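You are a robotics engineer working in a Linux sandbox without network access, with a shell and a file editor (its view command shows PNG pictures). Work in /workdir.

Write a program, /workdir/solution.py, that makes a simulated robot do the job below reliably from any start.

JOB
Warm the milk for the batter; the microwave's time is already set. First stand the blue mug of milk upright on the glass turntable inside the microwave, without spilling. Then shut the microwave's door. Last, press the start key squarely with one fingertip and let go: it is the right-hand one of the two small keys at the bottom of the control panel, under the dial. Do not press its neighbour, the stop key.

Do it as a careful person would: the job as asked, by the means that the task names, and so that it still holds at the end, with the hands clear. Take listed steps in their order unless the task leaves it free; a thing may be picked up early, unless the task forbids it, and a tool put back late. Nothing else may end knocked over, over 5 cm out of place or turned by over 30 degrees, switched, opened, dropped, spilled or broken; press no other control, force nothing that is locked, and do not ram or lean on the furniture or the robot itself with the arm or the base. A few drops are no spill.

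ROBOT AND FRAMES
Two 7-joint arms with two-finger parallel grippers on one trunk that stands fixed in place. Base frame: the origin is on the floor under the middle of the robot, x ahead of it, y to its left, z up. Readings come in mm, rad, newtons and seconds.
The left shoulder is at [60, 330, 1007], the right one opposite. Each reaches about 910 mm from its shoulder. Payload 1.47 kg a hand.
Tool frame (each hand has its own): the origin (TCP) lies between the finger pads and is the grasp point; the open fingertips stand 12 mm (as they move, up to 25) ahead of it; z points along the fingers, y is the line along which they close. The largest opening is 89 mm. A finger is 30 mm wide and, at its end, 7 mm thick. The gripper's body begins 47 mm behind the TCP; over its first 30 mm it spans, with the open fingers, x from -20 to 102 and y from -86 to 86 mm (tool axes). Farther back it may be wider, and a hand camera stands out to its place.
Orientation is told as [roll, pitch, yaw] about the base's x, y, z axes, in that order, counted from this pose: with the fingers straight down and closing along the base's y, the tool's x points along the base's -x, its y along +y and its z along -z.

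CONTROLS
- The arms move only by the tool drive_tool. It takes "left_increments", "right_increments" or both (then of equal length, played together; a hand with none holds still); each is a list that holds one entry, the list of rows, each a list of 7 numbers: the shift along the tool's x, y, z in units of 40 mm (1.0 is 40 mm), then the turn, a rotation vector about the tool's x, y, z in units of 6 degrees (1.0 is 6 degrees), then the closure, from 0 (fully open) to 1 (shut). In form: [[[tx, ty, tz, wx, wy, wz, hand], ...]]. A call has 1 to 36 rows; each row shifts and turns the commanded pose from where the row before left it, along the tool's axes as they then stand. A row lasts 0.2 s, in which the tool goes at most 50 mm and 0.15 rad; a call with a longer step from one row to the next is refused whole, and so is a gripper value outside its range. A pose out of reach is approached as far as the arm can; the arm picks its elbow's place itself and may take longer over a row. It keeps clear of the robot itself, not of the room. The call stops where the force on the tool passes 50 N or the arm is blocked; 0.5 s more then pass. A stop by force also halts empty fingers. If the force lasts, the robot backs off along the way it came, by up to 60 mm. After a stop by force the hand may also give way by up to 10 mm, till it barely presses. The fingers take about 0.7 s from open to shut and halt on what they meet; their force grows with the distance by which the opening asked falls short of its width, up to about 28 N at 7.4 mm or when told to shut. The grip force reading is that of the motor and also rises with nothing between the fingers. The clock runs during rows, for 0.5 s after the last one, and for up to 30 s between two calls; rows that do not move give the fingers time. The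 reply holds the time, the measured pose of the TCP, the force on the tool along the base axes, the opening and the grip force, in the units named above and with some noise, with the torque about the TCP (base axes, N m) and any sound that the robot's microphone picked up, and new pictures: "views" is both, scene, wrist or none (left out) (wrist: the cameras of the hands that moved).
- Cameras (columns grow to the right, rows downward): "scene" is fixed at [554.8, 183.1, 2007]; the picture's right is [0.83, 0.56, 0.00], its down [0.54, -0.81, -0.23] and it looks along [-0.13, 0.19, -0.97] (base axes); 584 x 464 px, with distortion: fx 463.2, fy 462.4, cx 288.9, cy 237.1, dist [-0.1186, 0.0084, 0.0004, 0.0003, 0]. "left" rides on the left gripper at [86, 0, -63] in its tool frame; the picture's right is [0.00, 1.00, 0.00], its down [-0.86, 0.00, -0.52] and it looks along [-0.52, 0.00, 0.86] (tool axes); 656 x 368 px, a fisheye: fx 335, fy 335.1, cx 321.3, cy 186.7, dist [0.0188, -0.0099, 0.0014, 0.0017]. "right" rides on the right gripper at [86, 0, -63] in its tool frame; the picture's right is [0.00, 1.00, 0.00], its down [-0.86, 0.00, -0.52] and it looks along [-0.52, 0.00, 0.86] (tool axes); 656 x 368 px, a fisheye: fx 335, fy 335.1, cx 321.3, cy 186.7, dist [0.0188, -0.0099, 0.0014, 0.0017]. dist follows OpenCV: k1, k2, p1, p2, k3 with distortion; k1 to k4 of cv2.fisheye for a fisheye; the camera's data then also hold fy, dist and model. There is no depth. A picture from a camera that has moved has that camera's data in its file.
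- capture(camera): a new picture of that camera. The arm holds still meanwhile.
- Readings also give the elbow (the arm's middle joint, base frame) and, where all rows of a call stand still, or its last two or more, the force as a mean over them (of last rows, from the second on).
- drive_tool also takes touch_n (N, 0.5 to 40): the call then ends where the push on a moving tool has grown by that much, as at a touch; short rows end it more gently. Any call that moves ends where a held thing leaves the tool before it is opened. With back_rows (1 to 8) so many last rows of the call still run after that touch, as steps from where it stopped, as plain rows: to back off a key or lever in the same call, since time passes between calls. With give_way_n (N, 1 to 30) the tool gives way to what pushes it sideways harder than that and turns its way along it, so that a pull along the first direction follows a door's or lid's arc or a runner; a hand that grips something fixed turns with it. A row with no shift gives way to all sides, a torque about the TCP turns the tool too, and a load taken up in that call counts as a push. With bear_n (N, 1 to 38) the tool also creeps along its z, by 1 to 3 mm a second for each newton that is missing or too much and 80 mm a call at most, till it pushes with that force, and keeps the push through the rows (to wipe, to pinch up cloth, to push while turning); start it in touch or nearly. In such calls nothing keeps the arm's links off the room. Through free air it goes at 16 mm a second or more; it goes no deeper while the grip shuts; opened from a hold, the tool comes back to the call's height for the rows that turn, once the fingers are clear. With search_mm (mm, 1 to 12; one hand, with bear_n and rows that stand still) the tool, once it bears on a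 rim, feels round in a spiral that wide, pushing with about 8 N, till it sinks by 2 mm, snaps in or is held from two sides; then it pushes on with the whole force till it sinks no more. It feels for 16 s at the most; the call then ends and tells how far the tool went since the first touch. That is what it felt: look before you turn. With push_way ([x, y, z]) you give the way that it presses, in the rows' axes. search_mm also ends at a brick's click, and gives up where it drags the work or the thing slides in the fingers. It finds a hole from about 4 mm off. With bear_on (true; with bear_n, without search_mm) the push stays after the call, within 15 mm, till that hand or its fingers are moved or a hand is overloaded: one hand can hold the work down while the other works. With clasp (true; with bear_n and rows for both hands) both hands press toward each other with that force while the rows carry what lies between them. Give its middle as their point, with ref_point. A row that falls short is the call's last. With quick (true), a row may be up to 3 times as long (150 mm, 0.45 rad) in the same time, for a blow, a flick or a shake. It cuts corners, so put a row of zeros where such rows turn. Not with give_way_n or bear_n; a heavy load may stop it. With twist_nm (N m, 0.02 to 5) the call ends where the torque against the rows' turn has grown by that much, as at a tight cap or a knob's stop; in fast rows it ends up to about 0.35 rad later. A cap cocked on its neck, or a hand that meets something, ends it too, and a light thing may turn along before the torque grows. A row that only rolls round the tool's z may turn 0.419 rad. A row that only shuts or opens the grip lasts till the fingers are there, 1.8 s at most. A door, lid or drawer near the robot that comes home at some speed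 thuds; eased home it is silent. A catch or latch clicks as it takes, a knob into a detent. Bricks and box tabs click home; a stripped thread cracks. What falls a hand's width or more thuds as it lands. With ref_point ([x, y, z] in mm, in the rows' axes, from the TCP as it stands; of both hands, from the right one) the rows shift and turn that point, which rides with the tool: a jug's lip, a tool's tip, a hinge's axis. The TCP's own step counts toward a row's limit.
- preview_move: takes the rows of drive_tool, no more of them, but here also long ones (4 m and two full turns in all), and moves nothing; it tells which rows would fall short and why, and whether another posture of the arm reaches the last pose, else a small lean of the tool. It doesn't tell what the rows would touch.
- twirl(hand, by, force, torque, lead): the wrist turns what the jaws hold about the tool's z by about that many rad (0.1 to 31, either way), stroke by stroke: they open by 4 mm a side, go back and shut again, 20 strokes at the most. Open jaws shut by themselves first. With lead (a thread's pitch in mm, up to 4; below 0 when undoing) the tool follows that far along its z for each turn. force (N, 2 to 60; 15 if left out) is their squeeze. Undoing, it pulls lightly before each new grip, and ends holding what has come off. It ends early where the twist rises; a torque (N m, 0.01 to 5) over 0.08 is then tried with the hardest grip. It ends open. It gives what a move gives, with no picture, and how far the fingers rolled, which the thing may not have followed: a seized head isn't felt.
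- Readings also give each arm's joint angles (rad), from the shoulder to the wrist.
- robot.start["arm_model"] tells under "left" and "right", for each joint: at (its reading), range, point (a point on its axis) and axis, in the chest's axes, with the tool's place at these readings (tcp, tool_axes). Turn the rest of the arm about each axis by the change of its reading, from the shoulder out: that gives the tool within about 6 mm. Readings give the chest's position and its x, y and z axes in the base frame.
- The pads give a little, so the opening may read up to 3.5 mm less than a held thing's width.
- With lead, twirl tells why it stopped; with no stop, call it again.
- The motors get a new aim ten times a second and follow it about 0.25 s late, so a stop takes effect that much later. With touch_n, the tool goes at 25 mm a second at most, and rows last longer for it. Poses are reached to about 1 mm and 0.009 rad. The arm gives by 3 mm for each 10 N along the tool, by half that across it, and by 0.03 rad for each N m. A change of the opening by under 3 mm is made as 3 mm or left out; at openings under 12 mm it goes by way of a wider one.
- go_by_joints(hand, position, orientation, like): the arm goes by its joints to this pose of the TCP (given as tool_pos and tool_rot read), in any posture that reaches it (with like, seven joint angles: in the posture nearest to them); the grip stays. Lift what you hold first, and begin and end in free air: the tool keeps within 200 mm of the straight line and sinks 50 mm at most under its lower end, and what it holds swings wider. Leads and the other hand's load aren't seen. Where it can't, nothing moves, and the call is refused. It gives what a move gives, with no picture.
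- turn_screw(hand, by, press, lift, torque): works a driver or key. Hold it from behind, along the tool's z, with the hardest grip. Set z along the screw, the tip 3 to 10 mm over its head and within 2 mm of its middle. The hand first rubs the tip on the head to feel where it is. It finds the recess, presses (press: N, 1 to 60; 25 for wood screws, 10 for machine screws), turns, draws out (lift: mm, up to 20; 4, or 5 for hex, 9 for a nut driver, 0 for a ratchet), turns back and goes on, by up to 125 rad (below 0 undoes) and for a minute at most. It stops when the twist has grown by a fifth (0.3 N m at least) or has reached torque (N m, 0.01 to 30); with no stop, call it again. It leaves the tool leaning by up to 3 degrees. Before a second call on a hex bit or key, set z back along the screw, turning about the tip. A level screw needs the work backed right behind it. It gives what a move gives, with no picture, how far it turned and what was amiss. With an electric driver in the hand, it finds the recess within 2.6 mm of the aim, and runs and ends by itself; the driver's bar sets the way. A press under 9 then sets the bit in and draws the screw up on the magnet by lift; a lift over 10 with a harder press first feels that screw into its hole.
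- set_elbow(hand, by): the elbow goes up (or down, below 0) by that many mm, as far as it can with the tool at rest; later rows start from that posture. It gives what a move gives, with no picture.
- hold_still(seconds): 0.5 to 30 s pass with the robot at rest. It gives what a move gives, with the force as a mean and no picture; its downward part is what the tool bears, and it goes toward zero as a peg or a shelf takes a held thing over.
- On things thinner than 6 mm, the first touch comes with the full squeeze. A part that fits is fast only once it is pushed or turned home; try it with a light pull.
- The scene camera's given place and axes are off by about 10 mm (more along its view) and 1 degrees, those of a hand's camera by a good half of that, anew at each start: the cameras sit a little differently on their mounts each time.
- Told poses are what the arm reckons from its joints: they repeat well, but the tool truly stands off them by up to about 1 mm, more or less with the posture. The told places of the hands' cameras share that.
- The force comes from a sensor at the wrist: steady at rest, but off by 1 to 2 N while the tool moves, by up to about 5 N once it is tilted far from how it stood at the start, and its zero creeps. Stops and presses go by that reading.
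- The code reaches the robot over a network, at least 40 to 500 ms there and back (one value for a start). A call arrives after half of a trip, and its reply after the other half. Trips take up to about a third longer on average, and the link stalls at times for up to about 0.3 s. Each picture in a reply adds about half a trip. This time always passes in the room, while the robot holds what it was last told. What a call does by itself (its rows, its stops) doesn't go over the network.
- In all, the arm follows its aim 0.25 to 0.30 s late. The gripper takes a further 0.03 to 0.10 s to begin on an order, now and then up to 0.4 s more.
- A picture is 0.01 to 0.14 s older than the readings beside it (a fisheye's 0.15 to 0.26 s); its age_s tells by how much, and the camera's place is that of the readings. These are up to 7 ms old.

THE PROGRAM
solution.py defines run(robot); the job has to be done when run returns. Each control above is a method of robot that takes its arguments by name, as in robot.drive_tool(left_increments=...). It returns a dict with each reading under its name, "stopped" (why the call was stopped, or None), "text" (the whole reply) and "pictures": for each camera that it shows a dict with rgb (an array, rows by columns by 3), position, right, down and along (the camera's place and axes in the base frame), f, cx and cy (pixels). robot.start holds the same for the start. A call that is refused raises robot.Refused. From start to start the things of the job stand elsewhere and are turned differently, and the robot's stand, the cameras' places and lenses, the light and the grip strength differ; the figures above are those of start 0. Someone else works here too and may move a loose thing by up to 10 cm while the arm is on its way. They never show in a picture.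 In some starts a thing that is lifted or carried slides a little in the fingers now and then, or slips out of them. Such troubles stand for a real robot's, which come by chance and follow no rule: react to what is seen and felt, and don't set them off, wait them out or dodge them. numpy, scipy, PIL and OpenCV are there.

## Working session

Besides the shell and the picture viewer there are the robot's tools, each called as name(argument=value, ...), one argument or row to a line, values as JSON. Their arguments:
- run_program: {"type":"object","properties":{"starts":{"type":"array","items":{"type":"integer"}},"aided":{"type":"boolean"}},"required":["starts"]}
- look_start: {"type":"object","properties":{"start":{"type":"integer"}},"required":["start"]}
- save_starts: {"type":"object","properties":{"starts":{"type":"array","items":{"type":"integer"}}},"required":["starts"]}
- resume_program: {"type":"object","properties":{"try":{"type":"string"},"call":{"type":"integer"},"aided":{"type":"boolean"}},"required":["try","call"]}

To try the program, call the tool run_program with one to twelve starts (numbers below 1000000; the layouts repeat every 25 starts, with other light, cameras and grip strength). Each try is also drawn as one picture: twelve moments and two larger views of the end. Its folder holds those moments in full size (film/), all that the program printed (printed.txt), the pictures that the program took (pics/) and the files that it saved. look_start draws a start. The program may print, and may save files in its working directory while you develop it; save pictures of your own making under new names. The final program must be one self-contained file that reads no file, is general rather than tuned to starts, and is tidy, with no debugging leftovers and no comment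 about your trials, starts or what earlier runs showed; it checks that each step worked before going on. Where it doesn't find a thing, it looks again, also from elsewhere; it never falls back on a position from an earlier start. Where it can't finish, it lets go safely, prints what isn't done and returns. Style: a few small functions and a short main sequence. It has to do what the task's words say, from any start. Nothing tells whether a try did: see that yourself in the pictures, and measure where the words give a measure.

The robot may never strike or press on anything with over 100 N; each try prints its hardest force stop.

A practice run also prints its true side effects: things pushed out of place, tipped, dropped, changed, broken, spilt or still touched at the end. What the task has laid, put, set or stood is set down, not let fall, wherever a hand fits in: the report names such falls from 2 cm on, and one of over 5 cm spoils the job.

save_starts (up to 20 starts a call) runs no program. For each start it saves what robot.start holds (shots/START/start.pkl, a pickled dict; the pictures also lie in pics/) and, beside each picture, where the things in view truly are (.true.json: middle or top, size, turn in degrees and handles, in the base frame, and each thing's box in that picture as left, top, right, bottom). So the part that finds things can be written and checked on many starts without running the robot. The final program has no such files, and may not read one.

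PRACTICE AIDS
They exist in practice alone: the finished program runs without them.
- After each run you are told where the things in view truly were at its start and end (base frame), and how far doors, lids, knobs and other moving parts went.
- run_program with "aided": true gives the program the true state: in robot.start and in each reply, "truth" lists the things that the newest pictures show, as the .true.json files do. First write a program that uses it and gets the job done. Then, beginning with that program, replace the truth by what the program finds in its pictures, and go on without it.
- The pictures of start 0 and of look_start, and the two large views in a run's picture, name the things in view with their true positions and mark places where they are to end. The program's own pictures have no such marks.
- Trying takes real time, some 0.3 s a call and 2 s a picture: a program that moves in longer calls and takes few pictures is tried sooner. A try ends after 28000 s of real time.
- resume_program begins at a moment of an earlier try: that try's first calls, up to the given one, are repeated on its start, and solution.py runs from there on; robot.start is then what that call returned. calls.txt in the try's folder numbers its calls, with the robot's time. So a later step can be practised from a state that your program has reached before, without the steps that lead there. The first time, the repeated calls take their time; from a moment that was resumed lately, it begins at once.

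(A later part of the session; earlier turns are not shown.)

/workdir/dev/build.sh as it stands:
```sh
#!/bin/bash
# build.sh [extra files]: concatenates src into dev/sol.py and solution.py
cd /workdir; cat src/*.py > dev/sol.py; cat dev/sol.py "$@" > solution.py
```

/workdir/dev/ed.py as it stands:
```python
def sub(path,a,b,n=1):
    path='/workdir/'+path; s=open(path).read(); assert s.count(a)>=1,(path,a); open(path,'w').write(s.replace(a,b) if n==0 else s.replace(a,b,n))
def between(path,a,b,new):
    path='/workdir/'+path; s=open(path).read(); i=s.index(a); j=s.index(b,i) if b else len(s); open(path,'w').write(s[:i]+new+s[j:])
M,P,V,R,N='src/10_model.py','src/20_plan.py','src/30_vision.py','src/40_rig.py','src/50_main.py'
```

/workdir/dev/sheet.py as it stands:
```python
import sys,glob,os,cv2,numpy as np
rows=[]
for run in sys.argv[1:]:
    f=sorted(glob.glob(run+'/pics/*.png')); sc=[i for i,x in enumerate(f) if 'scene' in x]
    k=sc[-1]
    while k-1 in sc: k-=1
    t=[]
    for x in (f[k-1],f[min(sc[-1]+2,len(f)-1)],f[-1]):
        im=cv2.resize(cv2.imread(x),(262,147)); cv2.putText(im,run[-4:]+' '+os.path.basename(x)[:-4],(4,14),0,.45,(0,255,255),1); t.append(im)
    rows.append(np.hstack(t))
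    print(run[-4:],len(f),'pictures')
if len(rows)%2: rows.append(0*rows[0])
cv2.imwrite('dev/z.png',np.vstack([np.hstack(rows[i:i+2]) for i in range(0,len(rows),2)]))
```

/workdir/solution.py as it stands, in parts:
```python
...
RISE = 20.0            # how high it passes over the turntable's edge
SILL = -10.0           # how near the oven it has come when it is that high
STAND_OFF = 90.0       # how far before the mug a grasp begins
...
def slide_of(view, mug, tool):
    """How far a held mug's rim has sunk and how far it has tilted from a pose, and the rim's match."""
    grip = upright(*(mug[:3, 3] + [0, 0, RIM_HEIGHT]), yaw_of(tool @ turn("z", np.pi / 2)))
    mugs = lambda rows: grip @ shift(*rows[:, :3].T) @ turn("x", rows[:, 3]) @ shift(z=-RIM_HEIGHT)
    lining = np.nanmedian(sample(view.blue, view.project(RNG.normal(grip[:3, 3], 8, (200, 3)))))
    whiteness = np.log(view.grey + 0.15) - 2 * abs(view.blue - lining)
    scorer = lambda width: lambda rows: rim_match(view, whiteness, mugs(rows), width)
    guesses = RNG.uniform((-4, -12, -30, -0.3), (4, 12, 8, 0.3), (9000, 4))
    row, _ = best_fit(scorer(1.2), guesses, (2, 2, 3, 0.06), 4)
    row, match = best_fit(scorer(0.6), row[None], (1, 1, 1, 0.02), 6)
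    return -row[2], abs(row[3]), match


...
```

View /workdir/dev/z.png

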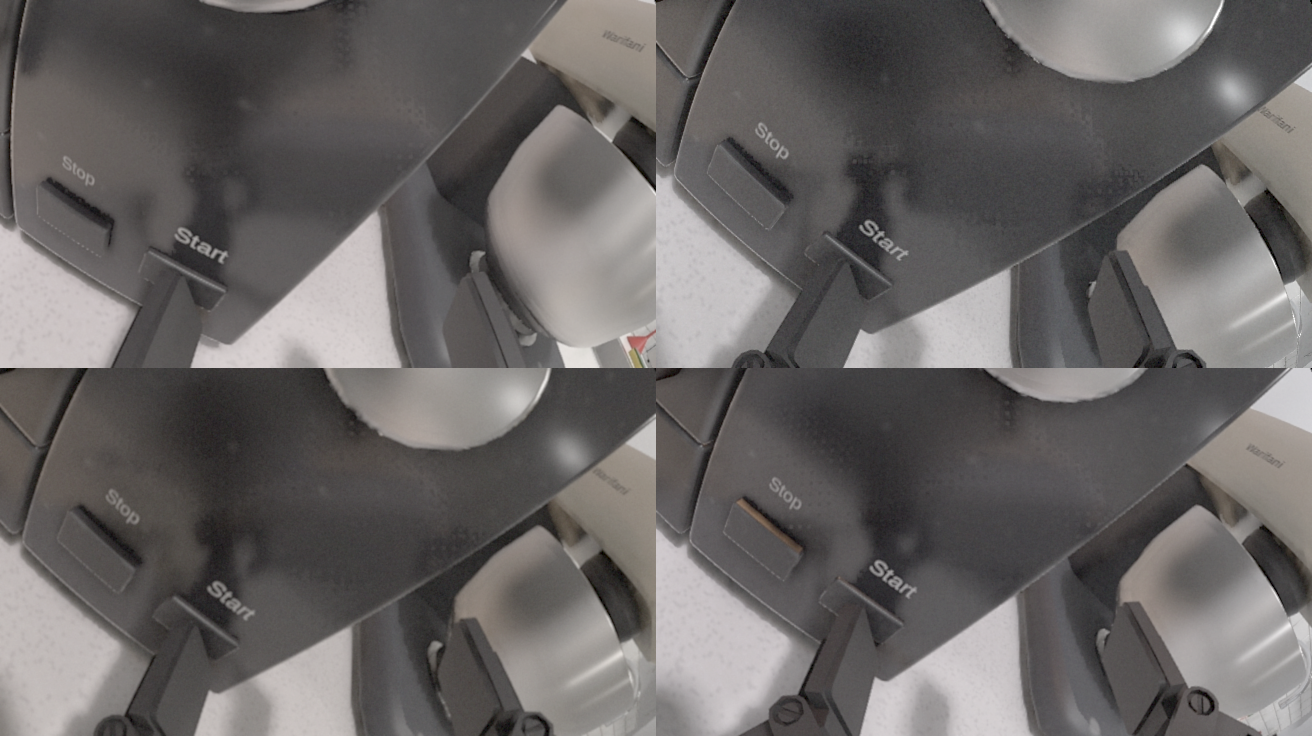

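```bash
cd /workdir; python3 - <<'EOF'
import sys; sys.path.insert(0,'/workdir/dev')
from ed import *
sub(P,'SILL = -10.0','SILL = -15.0')
sub(V,'(-4, -12, -30, -0.3), (4, 12, 8, 0.3), (9000, 4)','(-4, -12, -42, -0.3), (4, 12, 8, 0.3), (14000, 4)')
EOF
dev/build.sh; cp solution.py dev/clean_052.py; awk 'length>110' solution.py; grep -nE "pickle|TRUTH|open\(|imwrite" solution.py; python3 -c "import solution"
```

```text
(no output)
```

run_program(
  starts=[9000,9001,9002,9003,9004,9005,9006,9007,9008,9009,9010,9011],
)

```text
start 9000: the program ran to its end; ended at 354 s after 133 calls; force stops 0; side effects: none; picture: runs/052_start9000/film.png
truly, at the start (base frame, mm): mug middle [802.0, 262.0, 957.0], turned -21.0 degrees; microwave plate top [609.0, 787.0, 962.0], turned -43.0 degrees; microwave door middle [194.0, 652.0, 1061.0], turned to 100.0 degrees (shut 0.0, open 100.0); microwave start button middle [665.0, 467.0, 959.0], slid to -0.0 (shut 0.0, open 2.0); microwave stop button middle [633.0, 497.0, 959.0], slid to -0.0 (shut 0.0, open 2.0); microwave time dial middle [643.0, 475.0, 1067.0], turned to 30.0 degrees (shut 0.0, open 330.0)
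truly, at the end (base frame, mm): mug middle [618.0, 787.0, 1009.0], turned 97.0 degrees; microwave door middle [481.0, 660.0, 1061.0], turned to -0.0 degrees (shut 0.0, open 100.0); microwave start button middle [665.0, 467.0, 959.0], slid to -0.0 (shut 0.0, open 2.0); microwave stop button middle [633.0, 497.0, 959.0], slid to -0.0 (shut 0.0, open 2.0); microwave time dial middle [643.0, 475.0, 1067.0], turned to 30.0 degrees (shut 0.0, open 330.0)
truly, parts that move: microwave door turns from 0 (shut) to 100 (open) degrees: 100 at the start, -0 to 100 on the way, -0 at the end; microwave start button slides from 0 (shut) to 2 (open) mm: -0 at the start, -0 to 2 on the way, -0 at the end; microwave stop button slides from 0 (shut) to 2 (open) mm: -0 at the start, -0 to -0 on the way, -0 at the end; microwave time dial turns from 0 (shut) to 330 (open) degrees: 30 at the start, 30 to 30 on the way, 30 at the end; stand mixer beater turns from 0 (shut) to 180 (open) degrees: -0 at the start, -0 to -0 on the way, -0 at the end; stand mixer head turns from 0 (shut) to 50 (open) degrees: -0 at the start, -0 to -0 on the way, -0 at the end; top kitchen unit drawer slides from 0 (shut) to 475 (open) mm: 0 at the start, 0 to 0 on the way, 0 at the end; second kitchen unit drawer slides from 0 (shut) to 475 (open) mm: 0 at the start, 0 to 0 on the way, 0 at the end

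start 9001: the program ran to its end; ended at 387 s after 167 calls; force stops 0; side effects: none; picture: runs/052_start9001/film.png
truly, at the start (base frame, mm): mug middle [223.0, -683.0, 957.0], turned 20.0 degrees; microwave plate top [708.0, -636.0, 962.0], turned -142.0 degrees; microwave door middle [639.0, -204.0, 1061.0], turned to 100.0 degrees (shut 0.0, open 100.0); microwave start button middle [383.0, -641.0, 959.0], slid to -0.0 (shut 0.0, open 2.0); microwave stop button middle [418.0, -614.0, 959.0], slid to -0.0 (shut 0.0, open 2.0); microwave time dial middle [395.0, -621.0, 1067.0], turned to 30.0 degrees (shut 0.0, open 330.0)
truly, at the end (base frame, mm): mug middle [716.0, -630.0, 1009.0], turned 78.0 degrees; microwave plate top [708.0, -636.0, 962.0], turned -1.0 degrees; microwave door middle [603.0, -489.0, 1061.0], turned to -0.0 degrees (shut 0.0, open 100.0); microwave start button middle [383.0, -641.0, 959.0], slid to -0.0 (shut 0.0, open 2.0); microwave stop button middle [418.0, -614.0, 959.0], slid to -0.0 (shut 0.0, open 2.0); microwave time dial middle [395.0, -621.0, 1067.0], turned to 30.0 degrees (shut 0.0, open 330.0); stand mixer beater middle [245.0, -901.0, 1036.0], turned to -0.0 degrees (shut 0.0, open 180.0); mixer bowl middle [231.0, -913.0, 1026.0], turned -142.0 degrees; stand mixer head middle [295.0, -965.0, 1196.0], turned to -0.0 degrees (shut 0.0, open 50.0); stand mixer middle [288.0, -956.0, 1022.0], turned -142.0 degrees
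truly, parts that move: microwave door turns from 0 (shut) to 100 (open) degrees: 100 at the start, -0 to 100 on the way, -0 at the end; microwave start button slides from 0 (shut) to 2 (open) mm: -0 at the start, -0 to 1.7 on the way, -0 at the end; microwave stop button slides from 0 (shut) to 2 (open) mm: -0 at the start, -0 to -0 on the way, -0 at the end; microwave time dial turns from 0 (shut) to 330 (open) degrees: 30 at the start, 30 to 30 on the way, 30 at the end; stand mixer beater turns from 0 (shut) to 180 (open) degrees: -0 at the start, -0 to -0 on the way, -0 at the end; stand mixer head turns from 0 (shut) to 50 (open) degrees: -0 at the start, -0 to -0 on the way, -0 at the end; top kitchen unit drawer slides from 0 (shut) to 475 (open) mm: 0 at the start, 0 to 0 on the way, 0 at the end; second kitchen unit drawer slides from 0 (shut) to 475 (open) mm: 0 at the start, 0 to 0 on the way, 0 at the end

start 9002: the program ran to its end; ended at 388 s after 169 calls; force stops 0; side effects: none; picture: runs/052_start9002/film.png
truly, at the start (base frame, mm): mug middle [638.0, 106.0, 957.0], turned -170.0 degrees; microwave plate top [869.0, 304.0, 962.0], turned -83.0 degrees; microwave door middle [465.0, 471.0, 1061.0], turned to 100.0 degrees (shut 0.0, open 100.0); microwave start button middle [704.0, 24.0, 959.0], slid to -0.0 (shut 0.0, open 2.0); microwave stop button middle [699.0, 68.0, 959.0], slid to -0.0 (shut 0.0, open 2.0); microwave time dial middle [693.0, 45.0, 1067.0], turned to 30.0 degrees (shut 0.0, open 330.0)
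truly, at the end (base frame, mm): mug middle [881.0, 301.0, 1009.0], turned 30.0 degrees; microwave door middle [689.0, 291.0, 1061.0], turned to -0.0 degrees (shut 0.0, open 100.0); microwave start button middle [704.0, 24.0, 959.0], slid to -0.0 (shut 0.0, open 2.0); microwave stop button middle [699.0, 68.0, 959.0], slid to -0.0 (shut 0.0, open 2.0); microwave time dial middle [693.0, 45.0, 1067.0], turned to 30.0 degrees (shut 0.0, open 330.0); stand mixer beater middle [854.0, -229.0, 1036.0], turned to -0.0 degrees (shut 0.0, open 180.0); mixer bowl middle [856.0, -247.0, 1026.0], turned -83.0 degrees
truly, parts that move: microwave door turns from 0 (shut) to 100 (open) degrees: 100 at the start, -0 to 100 on the way, -0 at the end; microwave start button slides from 0 (shut) to 2 (open) mm: -0 at the start, -0 to 2 on the way, -0 at the end; microwave stop button slides from 0 (shut) to 2 (open) mm: -0 at the start, -0 to -0 on the way, -0 at the end; microwave time dial turns from 0 (shut) to 330 (open) degrees: 30 at the start, 30 to 30 on the way, 30 at the end; microwave turntable turns from 0 (shut) to 90 (open) degrees: 0 at the start, 0 to 168 on the way, 168 at the end; stand mixer beater turns from 0 (shut) to 180 (open) degrees: -0 at the start, -0 to -0 on the way, -0 at the end; top kitchen unit drawer slides from 0 (shut) to 475 (open) mm: 0 at the start, 0 to 0 on the way, 0 at the end; stand mixer head turns from 0 (shut) to 50 (open) degrees: -0 at the start, -0 to -0 on the way, -0 at the end

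start 9003: the program ran to its end; ended at 375 s after 157 calls; force stops 0; side effects: none; picture: runs/052_start9003/film.png
truly, at the start (base frame, mm): mug middle [726.0, -357.0, 957.0], turned -72.0 degrees; microwave plate top [951.0, 144.0, 962.0], turned -86.0 degrees; microwave door middle [557.0, 332.0, 1061.0], turned to 100.0 degrees (shut 0.0, open 100.0); microwave stop button middle [769.0, -82.0, 959.0], slid to -0.0 (shut 0.0, open 2.0)
truly, at the end (base frame, mm): mug middle [933.0, 126.0, 1009.0], turned 11.0 degrees; microwave door middle [771.0, 141.0, 1061.0], turned to -0.0 degrees (shut 0.0, open 100.0); microwave start button middle [772.0, -126.0, 959.0], slid to -0.0 (shut 0.0, open 2.0); microwave stop button middle [769.0, -82.0, 959.0], slid to -0.0 (shut 0.0, open 2.0); microwave time dial middle [761.0, -105.0, 1067.0], turned to 30.0 degrees (shut 0.0, open 330.0); stand mixer beater middle [908.0, -387.0, 1036.0], turned to -0.0 degrees (shut 0.0, open 180.0); mixer bowl middle [909.0, -406.0, 1026.0], turned -86.0 degrees; microwave turntable middle [951.0, 144.0, 958.0], turned to 376.8 degrees (shut 0.0, open 90.0); stand mixer head middle [989.0, -382.0, 1196.0], turned to -0.0 degrees (shut 0.0, open 50.0)
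truly, parts that move: microwave door turns from 0 (shut) to 100 (open) degrees: 100 at the start, -0 to 100 on the way, -0 at the end; microwave stop button slides from 0 (shut) to 2 (open) mm: -0 at the start, -0 to -0 on the way, -0 at the end; microwave time dial turns from 0 (shut) to 330 (open) degrees: 30 at the start, 30 to 30 on the way, 30 at the end; microwave start button slides from 0 (shut) to 2 (open) mm: -0 at the start, -0 to 2 on the way, -0 at the end; stand mixer beater turns from 0 (shut) to 180 (open) degrees: -0 at the start, -0 to -0 on the way, -0 at the end; stand mixer head turns from 0 (shut) to 50 (open) degrees: -0 at the start, -0 to -0 on the way, -0 at the end; top kitchen unit drawer slides from 0 (shut) to 475 (open) mm: 0 at the start, 0 to 0 on the way, 0 at the end; second kitchen unit drawer slides from 0 (shut) to 475 (open) mm: 0 at the start, 0 to 0 on the way, 0 at the end

start 9004: the program ran to its end; ended at 146 s after 65 calls; force stops 0; side effects: none; picture: runs/052_start9004/film.png
truly, at the start (base frame, mm): mug middle [366.0, 65.0, 957.0], turned -42.0 degrees; microwave plate top [647.0, 192.0, 962.0], turned -91.0 degrees; microwave door middle [270.0, 413.0, 1061.0], turned to 100.0 degrees (shut 0.0, open 100.0); microwave start button middle [446.0, -62.0, 959.0], slid to -0.0 (shut 0.0, open 2.0); microwave stop button middle [446.0, -18.0, 959.0], slid to -0.0 (shut 0.0, open 2.0); microwave time dial middle [437.0, -40.0, 1067.0], turned to 30.0 degrees (shut 0.0, open 330.0); microwave turntable middle [647.0, 192.0, 958.0], turned to 0.0 degrees (shut 0.0, open 90.0); stand mixer beater middle [559.0, -334.0, 1036.0], turned to -0.0 degrees (shut 0.0, open 180.0); mixer bowl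 middle [559.0, -352.0, 1026.0], turned -91.0 degrees
truly, at the end (base frame, mm): mug middle [633.0, 201.0, 1009.0], turned -14.0 degrees; microwave door middle [270.0, 413.0, 1061.0], turned to 100.0 degrees (shut 0.0, open 100.0); microwave start button middle [446.0, -62.0, 959.0], slid to -0.0 (shut 0.0, open 2.0); microwave stop button middle [446.0, -18.0, 959.0], slid to -0.0 (shut 0.0, open 2.0); microwave time dial middle [437.0, -40.0, 1067.0], turned to 30.0 degrees (shut 0.0, open 330.0); microwave turntable middle [647.0, 192.0, 958.0], turned to 0.2 degrees (shut 0.0, open 90.0)
truly, parts that move: microwave door turns from 0 (shut) to 100 (open) degrees: 100 at the start, 100 to 100 on the way, 100 at the end; microwave start button slides from 0 (shut) to 2 (open) mm: -0 at the start, -0 to -0 on the way, -0 at the end; microwave stop button slides from 0 (shut) to 2 (open) mm: -0 at the start, -0 to -0 on the way, -0 at the end; microwave time dial turns from 0 (shut) to 330 (open) degrees: 30 at the start, 30 to 30 on the way, 30 at the end; microwave turntable turns from 0 (shut) to 90 (open) degrees: 0 at the start, 0 to 0.2 on the way, 0.2 at the end; stand mixer beater turns from 0 (shut) to 180 (open) degrees: -0 at the start, -0 to -0 on the way, -0 at the end; stand mixer head turns from 0 (shut) to 50 (open) degrees: -0 at the start, -0 to -0 on the way, -0 at the end
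Not done: shutting the door, pressing the start key; the robot's shoulder stands in the door's swing.

start 9005: the program ran to its end; ended at 468 s after 201 calls; force stops 0; side effects: none; picture: runs/052_start9005/film.png
truly, at the start (base frame, mm): mug middle [259.0, -761.0, 957.0], turned 66.0 degrees; microwave plate top [818.0, -545.0, 962.0], turned -134.0 degrees; microwave door middle [690.0, -127.0, 1061.0], turned to 100.0 degrees (shut 0.0, open 100.0); microwave start button middle [497.0, -595.0, 959.0], slid to -0.0 (shut 0.0, open 2.0); microwave stop button middle [527.0, -564.0, 959.0], slid to -0.0 (shut 0.0, open 2.0); stand mixer beater middle [396.0, -872.0, 1036.0], turned to -0.0 degrees (shut 0.0, open 180.0); mixer bowl middle [384.0, -885.0, 1026.0], turned -134.0 degrees; stand mixer head middle [455.0, -928.0, 1196.0], turned to -0.0 degrees (shut 0.0, open 50.0)
truly, at the end (base frame, mm): mug middle [816.0, -524.0, 1009.0], turned 97.0 degrees; microwave plate top [818.0, -545.0, 962.0], turned -26.0 degrees; microwave door middle [693.0, -414.0, 1061.0], turned to -0.0 degrees (shut 0.0, open 100.0); microwave start button middle [497.0, -595.0, 959.0], slid to -0.0 (shut 0.0, open 2.0); microwave stop button middle [527.0, -564.0, 959.0], slid to -0.0 (shut 0.0, open 2.0); microwave time dial middle [506.0, -573.0, 1067.0], turned to 30.0 degrees (shut 0.0, open 330.0); stand mixer beater middle [396.0, -872.0, 1036.0], turned to -0.0 degrees (shut 0.0, open 180.0); mixer bowl middle [384.0, -885.0, 1026.0], turned -134.0 degrees; stand mixer head middle [455.0, -928.0, 1196.0], turned to -0.0 degrees (shut 0.0, open 50.0)
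truly, parts that move: microwave door turns from 0 (shut) to 100 (open) degrees: 100 at the start, -0 to 100 on the way, -0 at the end; microwave start button slides from 0 (shut) to 2 (open) mm: -0 at the start, -0 to 2 on the way, -0 at the end; microwave stop button slides from 0 (shut) to 2 (open) mm: -0 at the start, -0 to -0 on the way, -0 at the end; stand mixer beater turns from 0 (shut) to 180 (open) degrees: -0 at the start, -0 to -0 on the way, -0 at the end; stand mixer head turns from 0 (shut) to 50 (open) degrees: -0 at the start, -0 to -0 on the way, -0 at the end; stand mixer speed dial turns from 0 (shut) to 120 (open) degrees: 0 at the start, 0 to 0 on the way, 0 at the end; microwave time dial turns from 0 (shut) to 330 (open) degrees: 30 at the start, 30 to 30 on the way, 30 at the end; top kitchen unit drawer slides from 0 (shut) to 475 (open) mm: 0 at the start, 0 to 0 on the way, 0 at the end

start 9006: the program ran to its end; ended at 412 s after 160 calls; force stops 0; side effects: none; picture: runs/052_start9006/film.png
truly, at the start (base frame, mm): mug middle [219.0, -792.0, 957.0], turned -138.0 degrees; microwave plate top [784.0, -607.0, 962.0], turned -138.0 degrees; microwave door middle [687.0, -180.0, 1061.0], turned to 100.0 degrees (shut 0.0, open 100.0); microwave start button middle [461.0, -634.0, 959.0], slid to -0.0 (shut 0.0, open 2.0); microwave stop button middle [493.0, -604.0, 959.0], slid to -0.0 (shut 0.0, open 2.0); microwave time dial middle [471.0, -612.0, 1067.0], turned to 30.0 degrees (shut 0.0, open 330.0)
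truly, at the end (base frame, mm): mug middle [790.0, -618.0, 1009.0], turned -37.0 degrees; microwave plate top [784.0, -607.0, 962.0], turned -81.0 degrees; microwave door middle [669.0, -467.0, 1061.0], turned to -0.0 degrees (shut 0.0, open 100.0); microwave start button middle [461.0, -634.0, 959.0], slid to -0.0 (shut 0.0, open 2.0); microwave stop button middle [493.0, -604.0, 959.0], slid to -0.0 (shut 0.0, open 2.0); microwave time dial middle [471.0, -612.0, 1067.0], turned to 30.0 degrees (shut 0.0, open 330.0); stand mixer beater middle [340.0, -902.0, 1036.0], turned to -0.0 degrees (shut 0.0, open 180.0); mixer bowl middle [327.0, -915.0, 1026.0], turned -138.0 degrees; stand mixer head middle [395.0, -962.0, 1196.0], turned to -0.0 degrees (shut 0.0, open 50.0)
truly, parts that move: microwave door turns from 0 (shut) to 100 (open) degrees: 100 at the start, -0 to 100 on the way, -0 at the end; microwave start button slides from 0 (shut) to 2 (open) mm: -0 at the start, -0 to 1.2 on the way, -0 at the end; microwave stop button slides from 0 (shut) to 2 (open) mm: -0 at the start, -0 to -0 on the way, -0 at the end; microwave time dial turns from 0 (shut) to 330 (open) degrees: 30 at the start, 30 to 30 on the way, 30 at the end; stand mixer head turns from 0 (shut) to 50 (open) degrees: -0 at the start, -0 to -0 on the way, -0 at the end; stand mixer beater turns from 0 (shut) to 180 (open) degrees: -0 at the start, -0 to -0 on the way, -0 at the end; stand mixer speed dial turns from 0 (shut) to 120 (open) degrees: 0 at the start, 0 to 0 on the way, 0 at the end; top kitchen unit drawer slides from 0 (shut) to 475 (open) mm: 0 at the start, 0 to 0 on the way, 0 at the end

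start 9007: the program ran to its end; ended at 362 s after 143 calls; force stops 0; side effects: none; picture: runs/052_start9007/film.png
truly, at the start (base frame, mm): mug middle [701.0, -237.0, 957.0], turned 167.0 degrees; microwave plate top [956.0, 196.0, 962.0], turned -87.0 degrees; microwave door middle [563.0, 388.0, 1061.0], turned to 100.0 degrees (shut 0.0, open 100.0); microwave start button middle [775.0, -73.0, 959.0], slid to -0.0 (shut 0.0, open 2.0); microwave stop button middle [772.0, -29.0, 959.0], slid to -0.0 (shut 0.0, open 2.0)
truly, at the end (base frame, mm): mug middle [956.0, 170.0, 1009.0], turned 21.0 degrees; microwave door middle [775.0, 194.0, 1061.0], turned to -0.0 degrees (shut 0.0, open 100.0); microwave start button middle [775.0, -73.0, 959.0], slid to -0.0 (shut 0.0, open 2.0); microwave stop button middle [772.0, -29.0, 959.0], slid to -0.0 (shut 0.0, open 2.0); microwave time dial middle [764.0, -51.0, 1067.0], turned to 30.0 degrees (shut 0.0, open 330.0); stand mixer beater middle [909.0, -335.0, 1036.0], turned to -0.0 degrees (shut 0.0, open 180.0); mixer bowl middle [910.0, -353.0, 1026.0], turned -87.0 degrees; stand mixer head middle [989.0, -330.0, 1196.0], turned to -0.0 degrees (shut 0.0, open 50.0)
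truly, parts that move: microwave door turns from 0 (shut) to 100 (open) degrees: 100 at the start, -0 to 100 on the way, -0 at the end; microwave start button slides from 0 (shut) to 2 (open) mm: -0 at the start, -0 to 1.9 on the way, -0 at the end; microwave stop button slides from 0 (shut) to 2 (open) mm: -0 at the start, -0 to -0 on the way, -0 at the end; microwave time dial turns from 0 (shut) to 330 (open) degrees: 30 at the start, 30 to 30 on the way, 30 at the end; stand mixer beater turns from 0 (shut) to 180 (open) degrees: -0 at the start, -0 to -0 on the way, -0 at the end; stand mixer head turns from 0 (shut) to 50 (open) degrees: -0 at the start, -0 to -0 on the way, -0 at the end; stand mixer speed dial turns from 0 (shut) to 120 (open) degrees: 0 at the start, 0 to 0 on the way, 0 at the end; top kitchen unit drawer slides from 0 (shut) to 475 (open) mm: 0 at the start, 0 to 0 on the way, 0 at the end

start 9008: the program ran to its end; ended at 333 s after 132 calls; force stops 0; side effects: none; picture: runs/052_start9008/film.png
truly, at the start (base frame, mm): mug middle [428.0, -541.0, 957.0], turned 48.0 degrees; microwave plate top [769.0, -631.0, 962.0], turned -138.0 degrees; microwave door middle [672.0, -205.0, 1061.0], turned to 100.0 degrees (shut 0.0, open 100.0); microwave start button middle [445.0, -658.0, 959.0], slid to -0.0 (shut 0.0, open 2.0); microwave stop button middle [478.0, -629.0, 959.0], slid to -0.0 (shut 0.0, open 2.0); microwave time dial middle [455.0, -637.0, 1067.0], turned to 30.0 degrees (shut 0.0, open 330.0)
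truly, at the end (base frame, mm): mug middle [779.0, -623.0, 1009.0], turned 75.0 degrees; microwave plate top [769.0, -631.0, 962.0], turned -62.0 degrees; microwave door middle [654.0, -492.0, 1061.0], turned to -0.0 degrees (shut 0.0, open 100.0); microwave start button middle [445.0, -658.0, 959.0], slid to -0.0 (shut 0.0, open 2.0); microwave stop button middle [478.0, -629.0, 959.0], slid to -0.0 (shut 0.0, open 2.0); microwave time dial middle [455.0, -637.0, 1067.0], turned to 30.0 degrees (shut 0.0, open 330.0); stand mixer beater middle [325.0, -927.0, 1036.0], turned to -0.0 degrees (shut 0.0, open 180.0); mixer bowl middle [311.0, -939.0, 1026.0], turned -138.0 degrees; stand mixer head middle [379.0, -987.0, 1196.0], turned to -0.0 degrees (shut 0.0, open 50.0)
truly, parts that move: microwave door turns from 0 (shut) to 100 (open) degrees: 100 at the start, -0 to 100 on the way, -0 at the end; microwave start button slides from 0 (shut) to 2 (open) mm: -0 at the start, -0 to 1.5 on the way, -0 at the end; microwave stop button slides from 0 (shut) to 2 (open) mm: -0 at the start, -0 to -0 on the way, -0 at the end; microwave time dial turns from 0 (shut) to 330 (open) degrees: 30 at the start, 30 to 30 on the way, 30 at the end; stand mixer head turns from 0 (shut) to 50 (open) degrees: -0 at the start, -0 to -0 on the way, -0 at the end; stand mixer beater turns from 0 (shut) to 180 (open) degrees: -0 at the start, -0 to -0 on the way, -0 at the end; top kitchen unit drawer slides from 0 (shut) to 475 (open) mm: 0 at the start, 0 to 0 on the way, 0 at the end; microwave turntable turns from 0 (shut) to 90 (open) degrees: 0 at the start, 0 to 233 on the way, 233 at the end

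start 9009: the program ran to its end; ended at 438 s after 150 calls; force stops 0; side effects: none; picture: runs/052_start9009/film.png
truly, at the start (base frame, mm): mug middle [678.0, -393.0, 957.0], turned -14.0 degrees; microwave plate top [929.0, 151.0, 962.0], turned -89.0 degrees; microwave door middle [543.0, 357.0, 1061.0], turned to 100.0 degrees (shut 0.0, open 100.0); microwave start button middle [738.0, -111.0, 959.0], slid to -0.0 (shut 0.0, open 2.0); microwave stop button middle [737.0, -67.0, 959.0], slid to -0.0 (shut 0.0, open 2.0)
truly, at the end (base frame, mm): mug middle [934.0, 158.0, 1009.0], turned 49.0 degrees; microwave plate top [929.0, 151.0, 962.0], turned -2.0 degrees; microwave door middle [748.0, 156.0, 1061.0], turned to -0.0 degrees (shut 0.0, open 100.0); microwave start button middle [738.0, -111.0, 959.0], slid to -0.0 (shut 0.0, open 2.0); microwave stop button middle [737.0, -67.0, 959.0], slid to -0.0 (shut 0.0, open 2.0); microwave time dial middle [728.0, -89.0, 1067.0], turned to 30.0 degrees (shut 0.0, open 330.0); stand mixer beater middle [862.0, -378.0, 1036.0], turned to -0.0 degrees (shut 0.0, open 180.0); mixer bowl middle [862.0, -396.0, 1026.0], turned -89.0 degrees; stand mixer head middle [943.0, -376.0, 1196.0], turned to -0.0 degrees (shut 0.0, open 50.0); stand mixer middle [932.0, -377.0, 1022.0], turned -89.0 degrees
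truly, parts that move: microwave door turns from 0 (shut) to 100 (open) degrees: 100 at the start, -0 to 100 on the way, -0 at the end; microwave start button slides from 0 (shut) to 2 (open) mm: -0 at the start, -0 to 1.8 on the way, -0 at the end; microwave stop button slides from 0 (shut) to 2 (open) mm: -0 at the start, -0 to -0 on the way, -0 at the end; microwave time dial turns from 0 (shut) to 330 (open) degrees: 30 at the start, 30 to 30 on the way, 30 at the end; stand mixer beater turns from 0 (shut) to 180 (open) degrees: -0 at the start, -0 to -0 on the way, -0 at the end; stand mixer head turns from 0 (shut) to 50 (open) degrees: -0 at the start, -0 to -0 on the way, -0 at the end; top kitchen unit drawer slides from 0 (shut) to 475 (open) mm: 0 at the start, 0 to 0 on the way, 0 at the end; second kitchen unit drawer slides from 0 (shut) to 475 (open) mm: 0 at the start, 0 to 0 on the way, 0 at the end

start 9010: the program ran to its end; ended at 339 s after 145 calls; force stops 0; side effects: none; picture: runs/052_start9010/film.png
truly, at the start (base frame, mm): mug middle [488.0, 177.0, 957.0], turned -173.0 degrees; microwave plate top [749.0, 305.0, 962.0], turned -84.0 degrees; microwave door middle [349.0, 480.0, 1061.0], turned to 100.0 degrees (shut 0.0, open 100.0); microwave start button middle [579.0, 28.0, 959.0], slid to -0.0 (shut 0.0, open 2.0); microwave stop button middle [575.0, 72.0, 959.0], slid to -0.0 (shut 0.0, open 2.0); microwave time dial middle [568.0, 49.0, 1067.0], turned to 30.0 degrees (shut 0.0, open 330.0)
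truly, at the end (base frame, mm): microwave door middle [569.0, 295.0, 1061.0], turned to -0.0 degrees (shut 0.0, open 100.0); microwave start button middle [579.0, 28.0, 959.0], slid to -0.0 (shut 0.0, open 2.0); microwave stop button middle [575.0, 72.0, 959.0], slid to -0.0 (shut 0.0, open 2.0); microwave time dial middle [568.0, 49.0, 1067.0], turned to 30.0 degrees (shut 0.0, open 330.0); stand mixer beater middle [724.0, -228.0, 1036.0], turned to -0.0 degrees (shut 0.0, open 180.0)
truly, parts that move: microwave door turns from 0 (shut) to 100 (open) degrees: 100 at the start, -0 to 100 on the way, -0 at the end; microwave start button slides from 0 (shut) to 2 (open) mm: -0 at the start, -0 to 1.4 on the way, -0 at the end; microwave stop button slides from 0 (shut) to 2 (open) mm: -0 at the start, -0 to -0 on the way, -0 at the end; microwave time dial turns from 0 (shut) to 330 (open) degrees: 30 at the start, 30 to 30 on the way, 30 at the end; stand mixer head turns from 0 (shut) to 50 (open) degrees: -0 at the start, -0 to -0 on the way, -0 at the end; stand mixer beater turns from 0 (shut) to 180 (open) degrees: -0 at the start, -0 to -0 on the way, -0 at the end; microwave turntable turns from 0 (shut) to 90 (open) degrees: 0 at the start, 0 to 169.3 on the way, 169.3 at the end; top kitchen unit drawer slides from 0 (shut) to 475 (open) mm: 0 at the start, 0 to 0 on the way, 0 at the end

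start 9011: the program ran to its end; ended at 291 s after 117 calls; force stops 0; side effects: none; picture: runs/052_start9011/film.png
truly, at the start (base frame, mm): mug middle [565.0, -11.0, 957.0], turned 91.0 degrees; microwave plate top [817.0, 148.0, 962.0], turned -93.0 degrees; microwave door middle [447.0, 381.0, 1061.0], turned to 100.0 degrees (shut 0.0, open 100.0); microwave start button middle [608.0, -100.0, 959.0], slid to -0.0 (shut 0.0, open 2.0); microwave stop button middle [610.0, -56.0, 959.0], slid to -0.0 (shut 0.0, open 2.0); microwave time dial middle [600.0, -77.0, 1067.0], turned to 30.0 degrees (shut 0.0, open 330.0)
truly, at the end (base frame, mm): mug middle [820.0, 164.0, 1009.0], turned 83.0 degrees; microwave plate top [817.0, 148.0, 962.0], turned -81.0 degrees; microwave door middle [637.0, 166.0, 1061.0], turned to -0.0 degrees (shut 0.0, open 100.0); microwave start button middle [608.0, -100.0, 959.0], slid to -0.0 (shut 0.0, open 2.0); microwave stop button middle [610.0, -56.0, 959.0], slid to -0.0 (shut 0.0, open 2.0); microwave time dial middle [600.0, -77.0, 1067.0], turned to 30.0 degrees (shut 0.0, open 330.0); microwave turntable middle [817.0, 148.0, 958.0], turned to 372.2 degrees (shut 0.0, open 90.0)
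truly, parts that move: microwave door turns from 0 (shut) to 100 (open) degrees: 100 at the start, -0 to 100 on the way, -0 at the end; microwave start button slides from 0 (shut) to 2 (open) mm: -0 at the start, -0 to 1.5 on the way, -0 at the end; microwave stop button slides from 0 (shut) to 2 (open) mm: -0 at the start, -0 to -0 on the way, -0 at the end; microwave time dial turns from 0 (shut) to 330 (open) degrees: 30 at the start, 30 to 30 on the way, 30 at the end; microwave turntable turns from 0 (shut) to 90 (open) degrees: 0 at the start, 0 to 372.2 on the way, 372.2 at the end; stand mixer beater turns from 0 (shut) to 180 (open) degrees: -0 at the start, -0 to -0 on the way, -0 at the end; stand mixer head turns from 0 (shut) to 50 (open) degrees: -0 at the start, -0 to -0 on the way, -0 at the end; top kitchen unit drawer slides from 0 (shut) to 475 (open) mm: 0 at the start, 0 to 0 on the way, 0 at the end
```

```bash
cd /workdir; python3 dev/sheet.py runs/052_* | tr '\n' ';'
```

```text
9000 15 pictures;9001 17 pictures;9002 17 pictures;9003 17 pictures;9004 10 pictures;9005 19 pictures;9006 17 pictures;9007 17 pictures;9008 15 pictures;9009 17 pictures;9010 17 pictures;9011 15 pictures;
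```

View /workdir/dev/z.png

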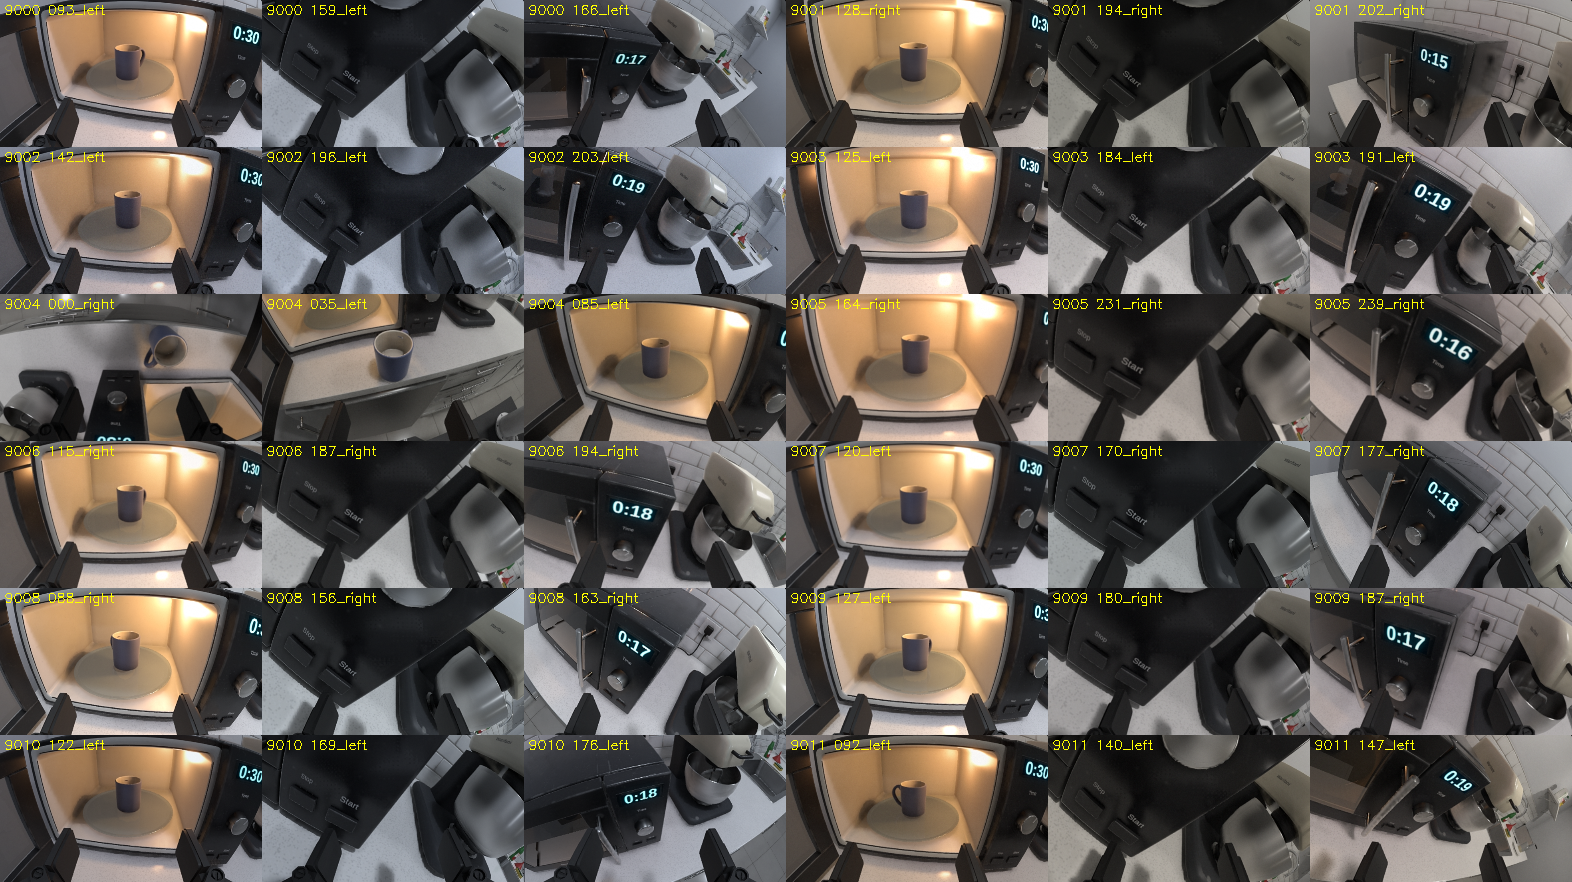

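```bash
cd /workdir && cmp solution.py dev/clean_052.py && echo same && wc solution.py && ls runs | tail -5
```

```text
same
 1431  8695 68532 solution.py
052_start9007
052_start9008
052_start9009
052_start9010
052_start9011
```

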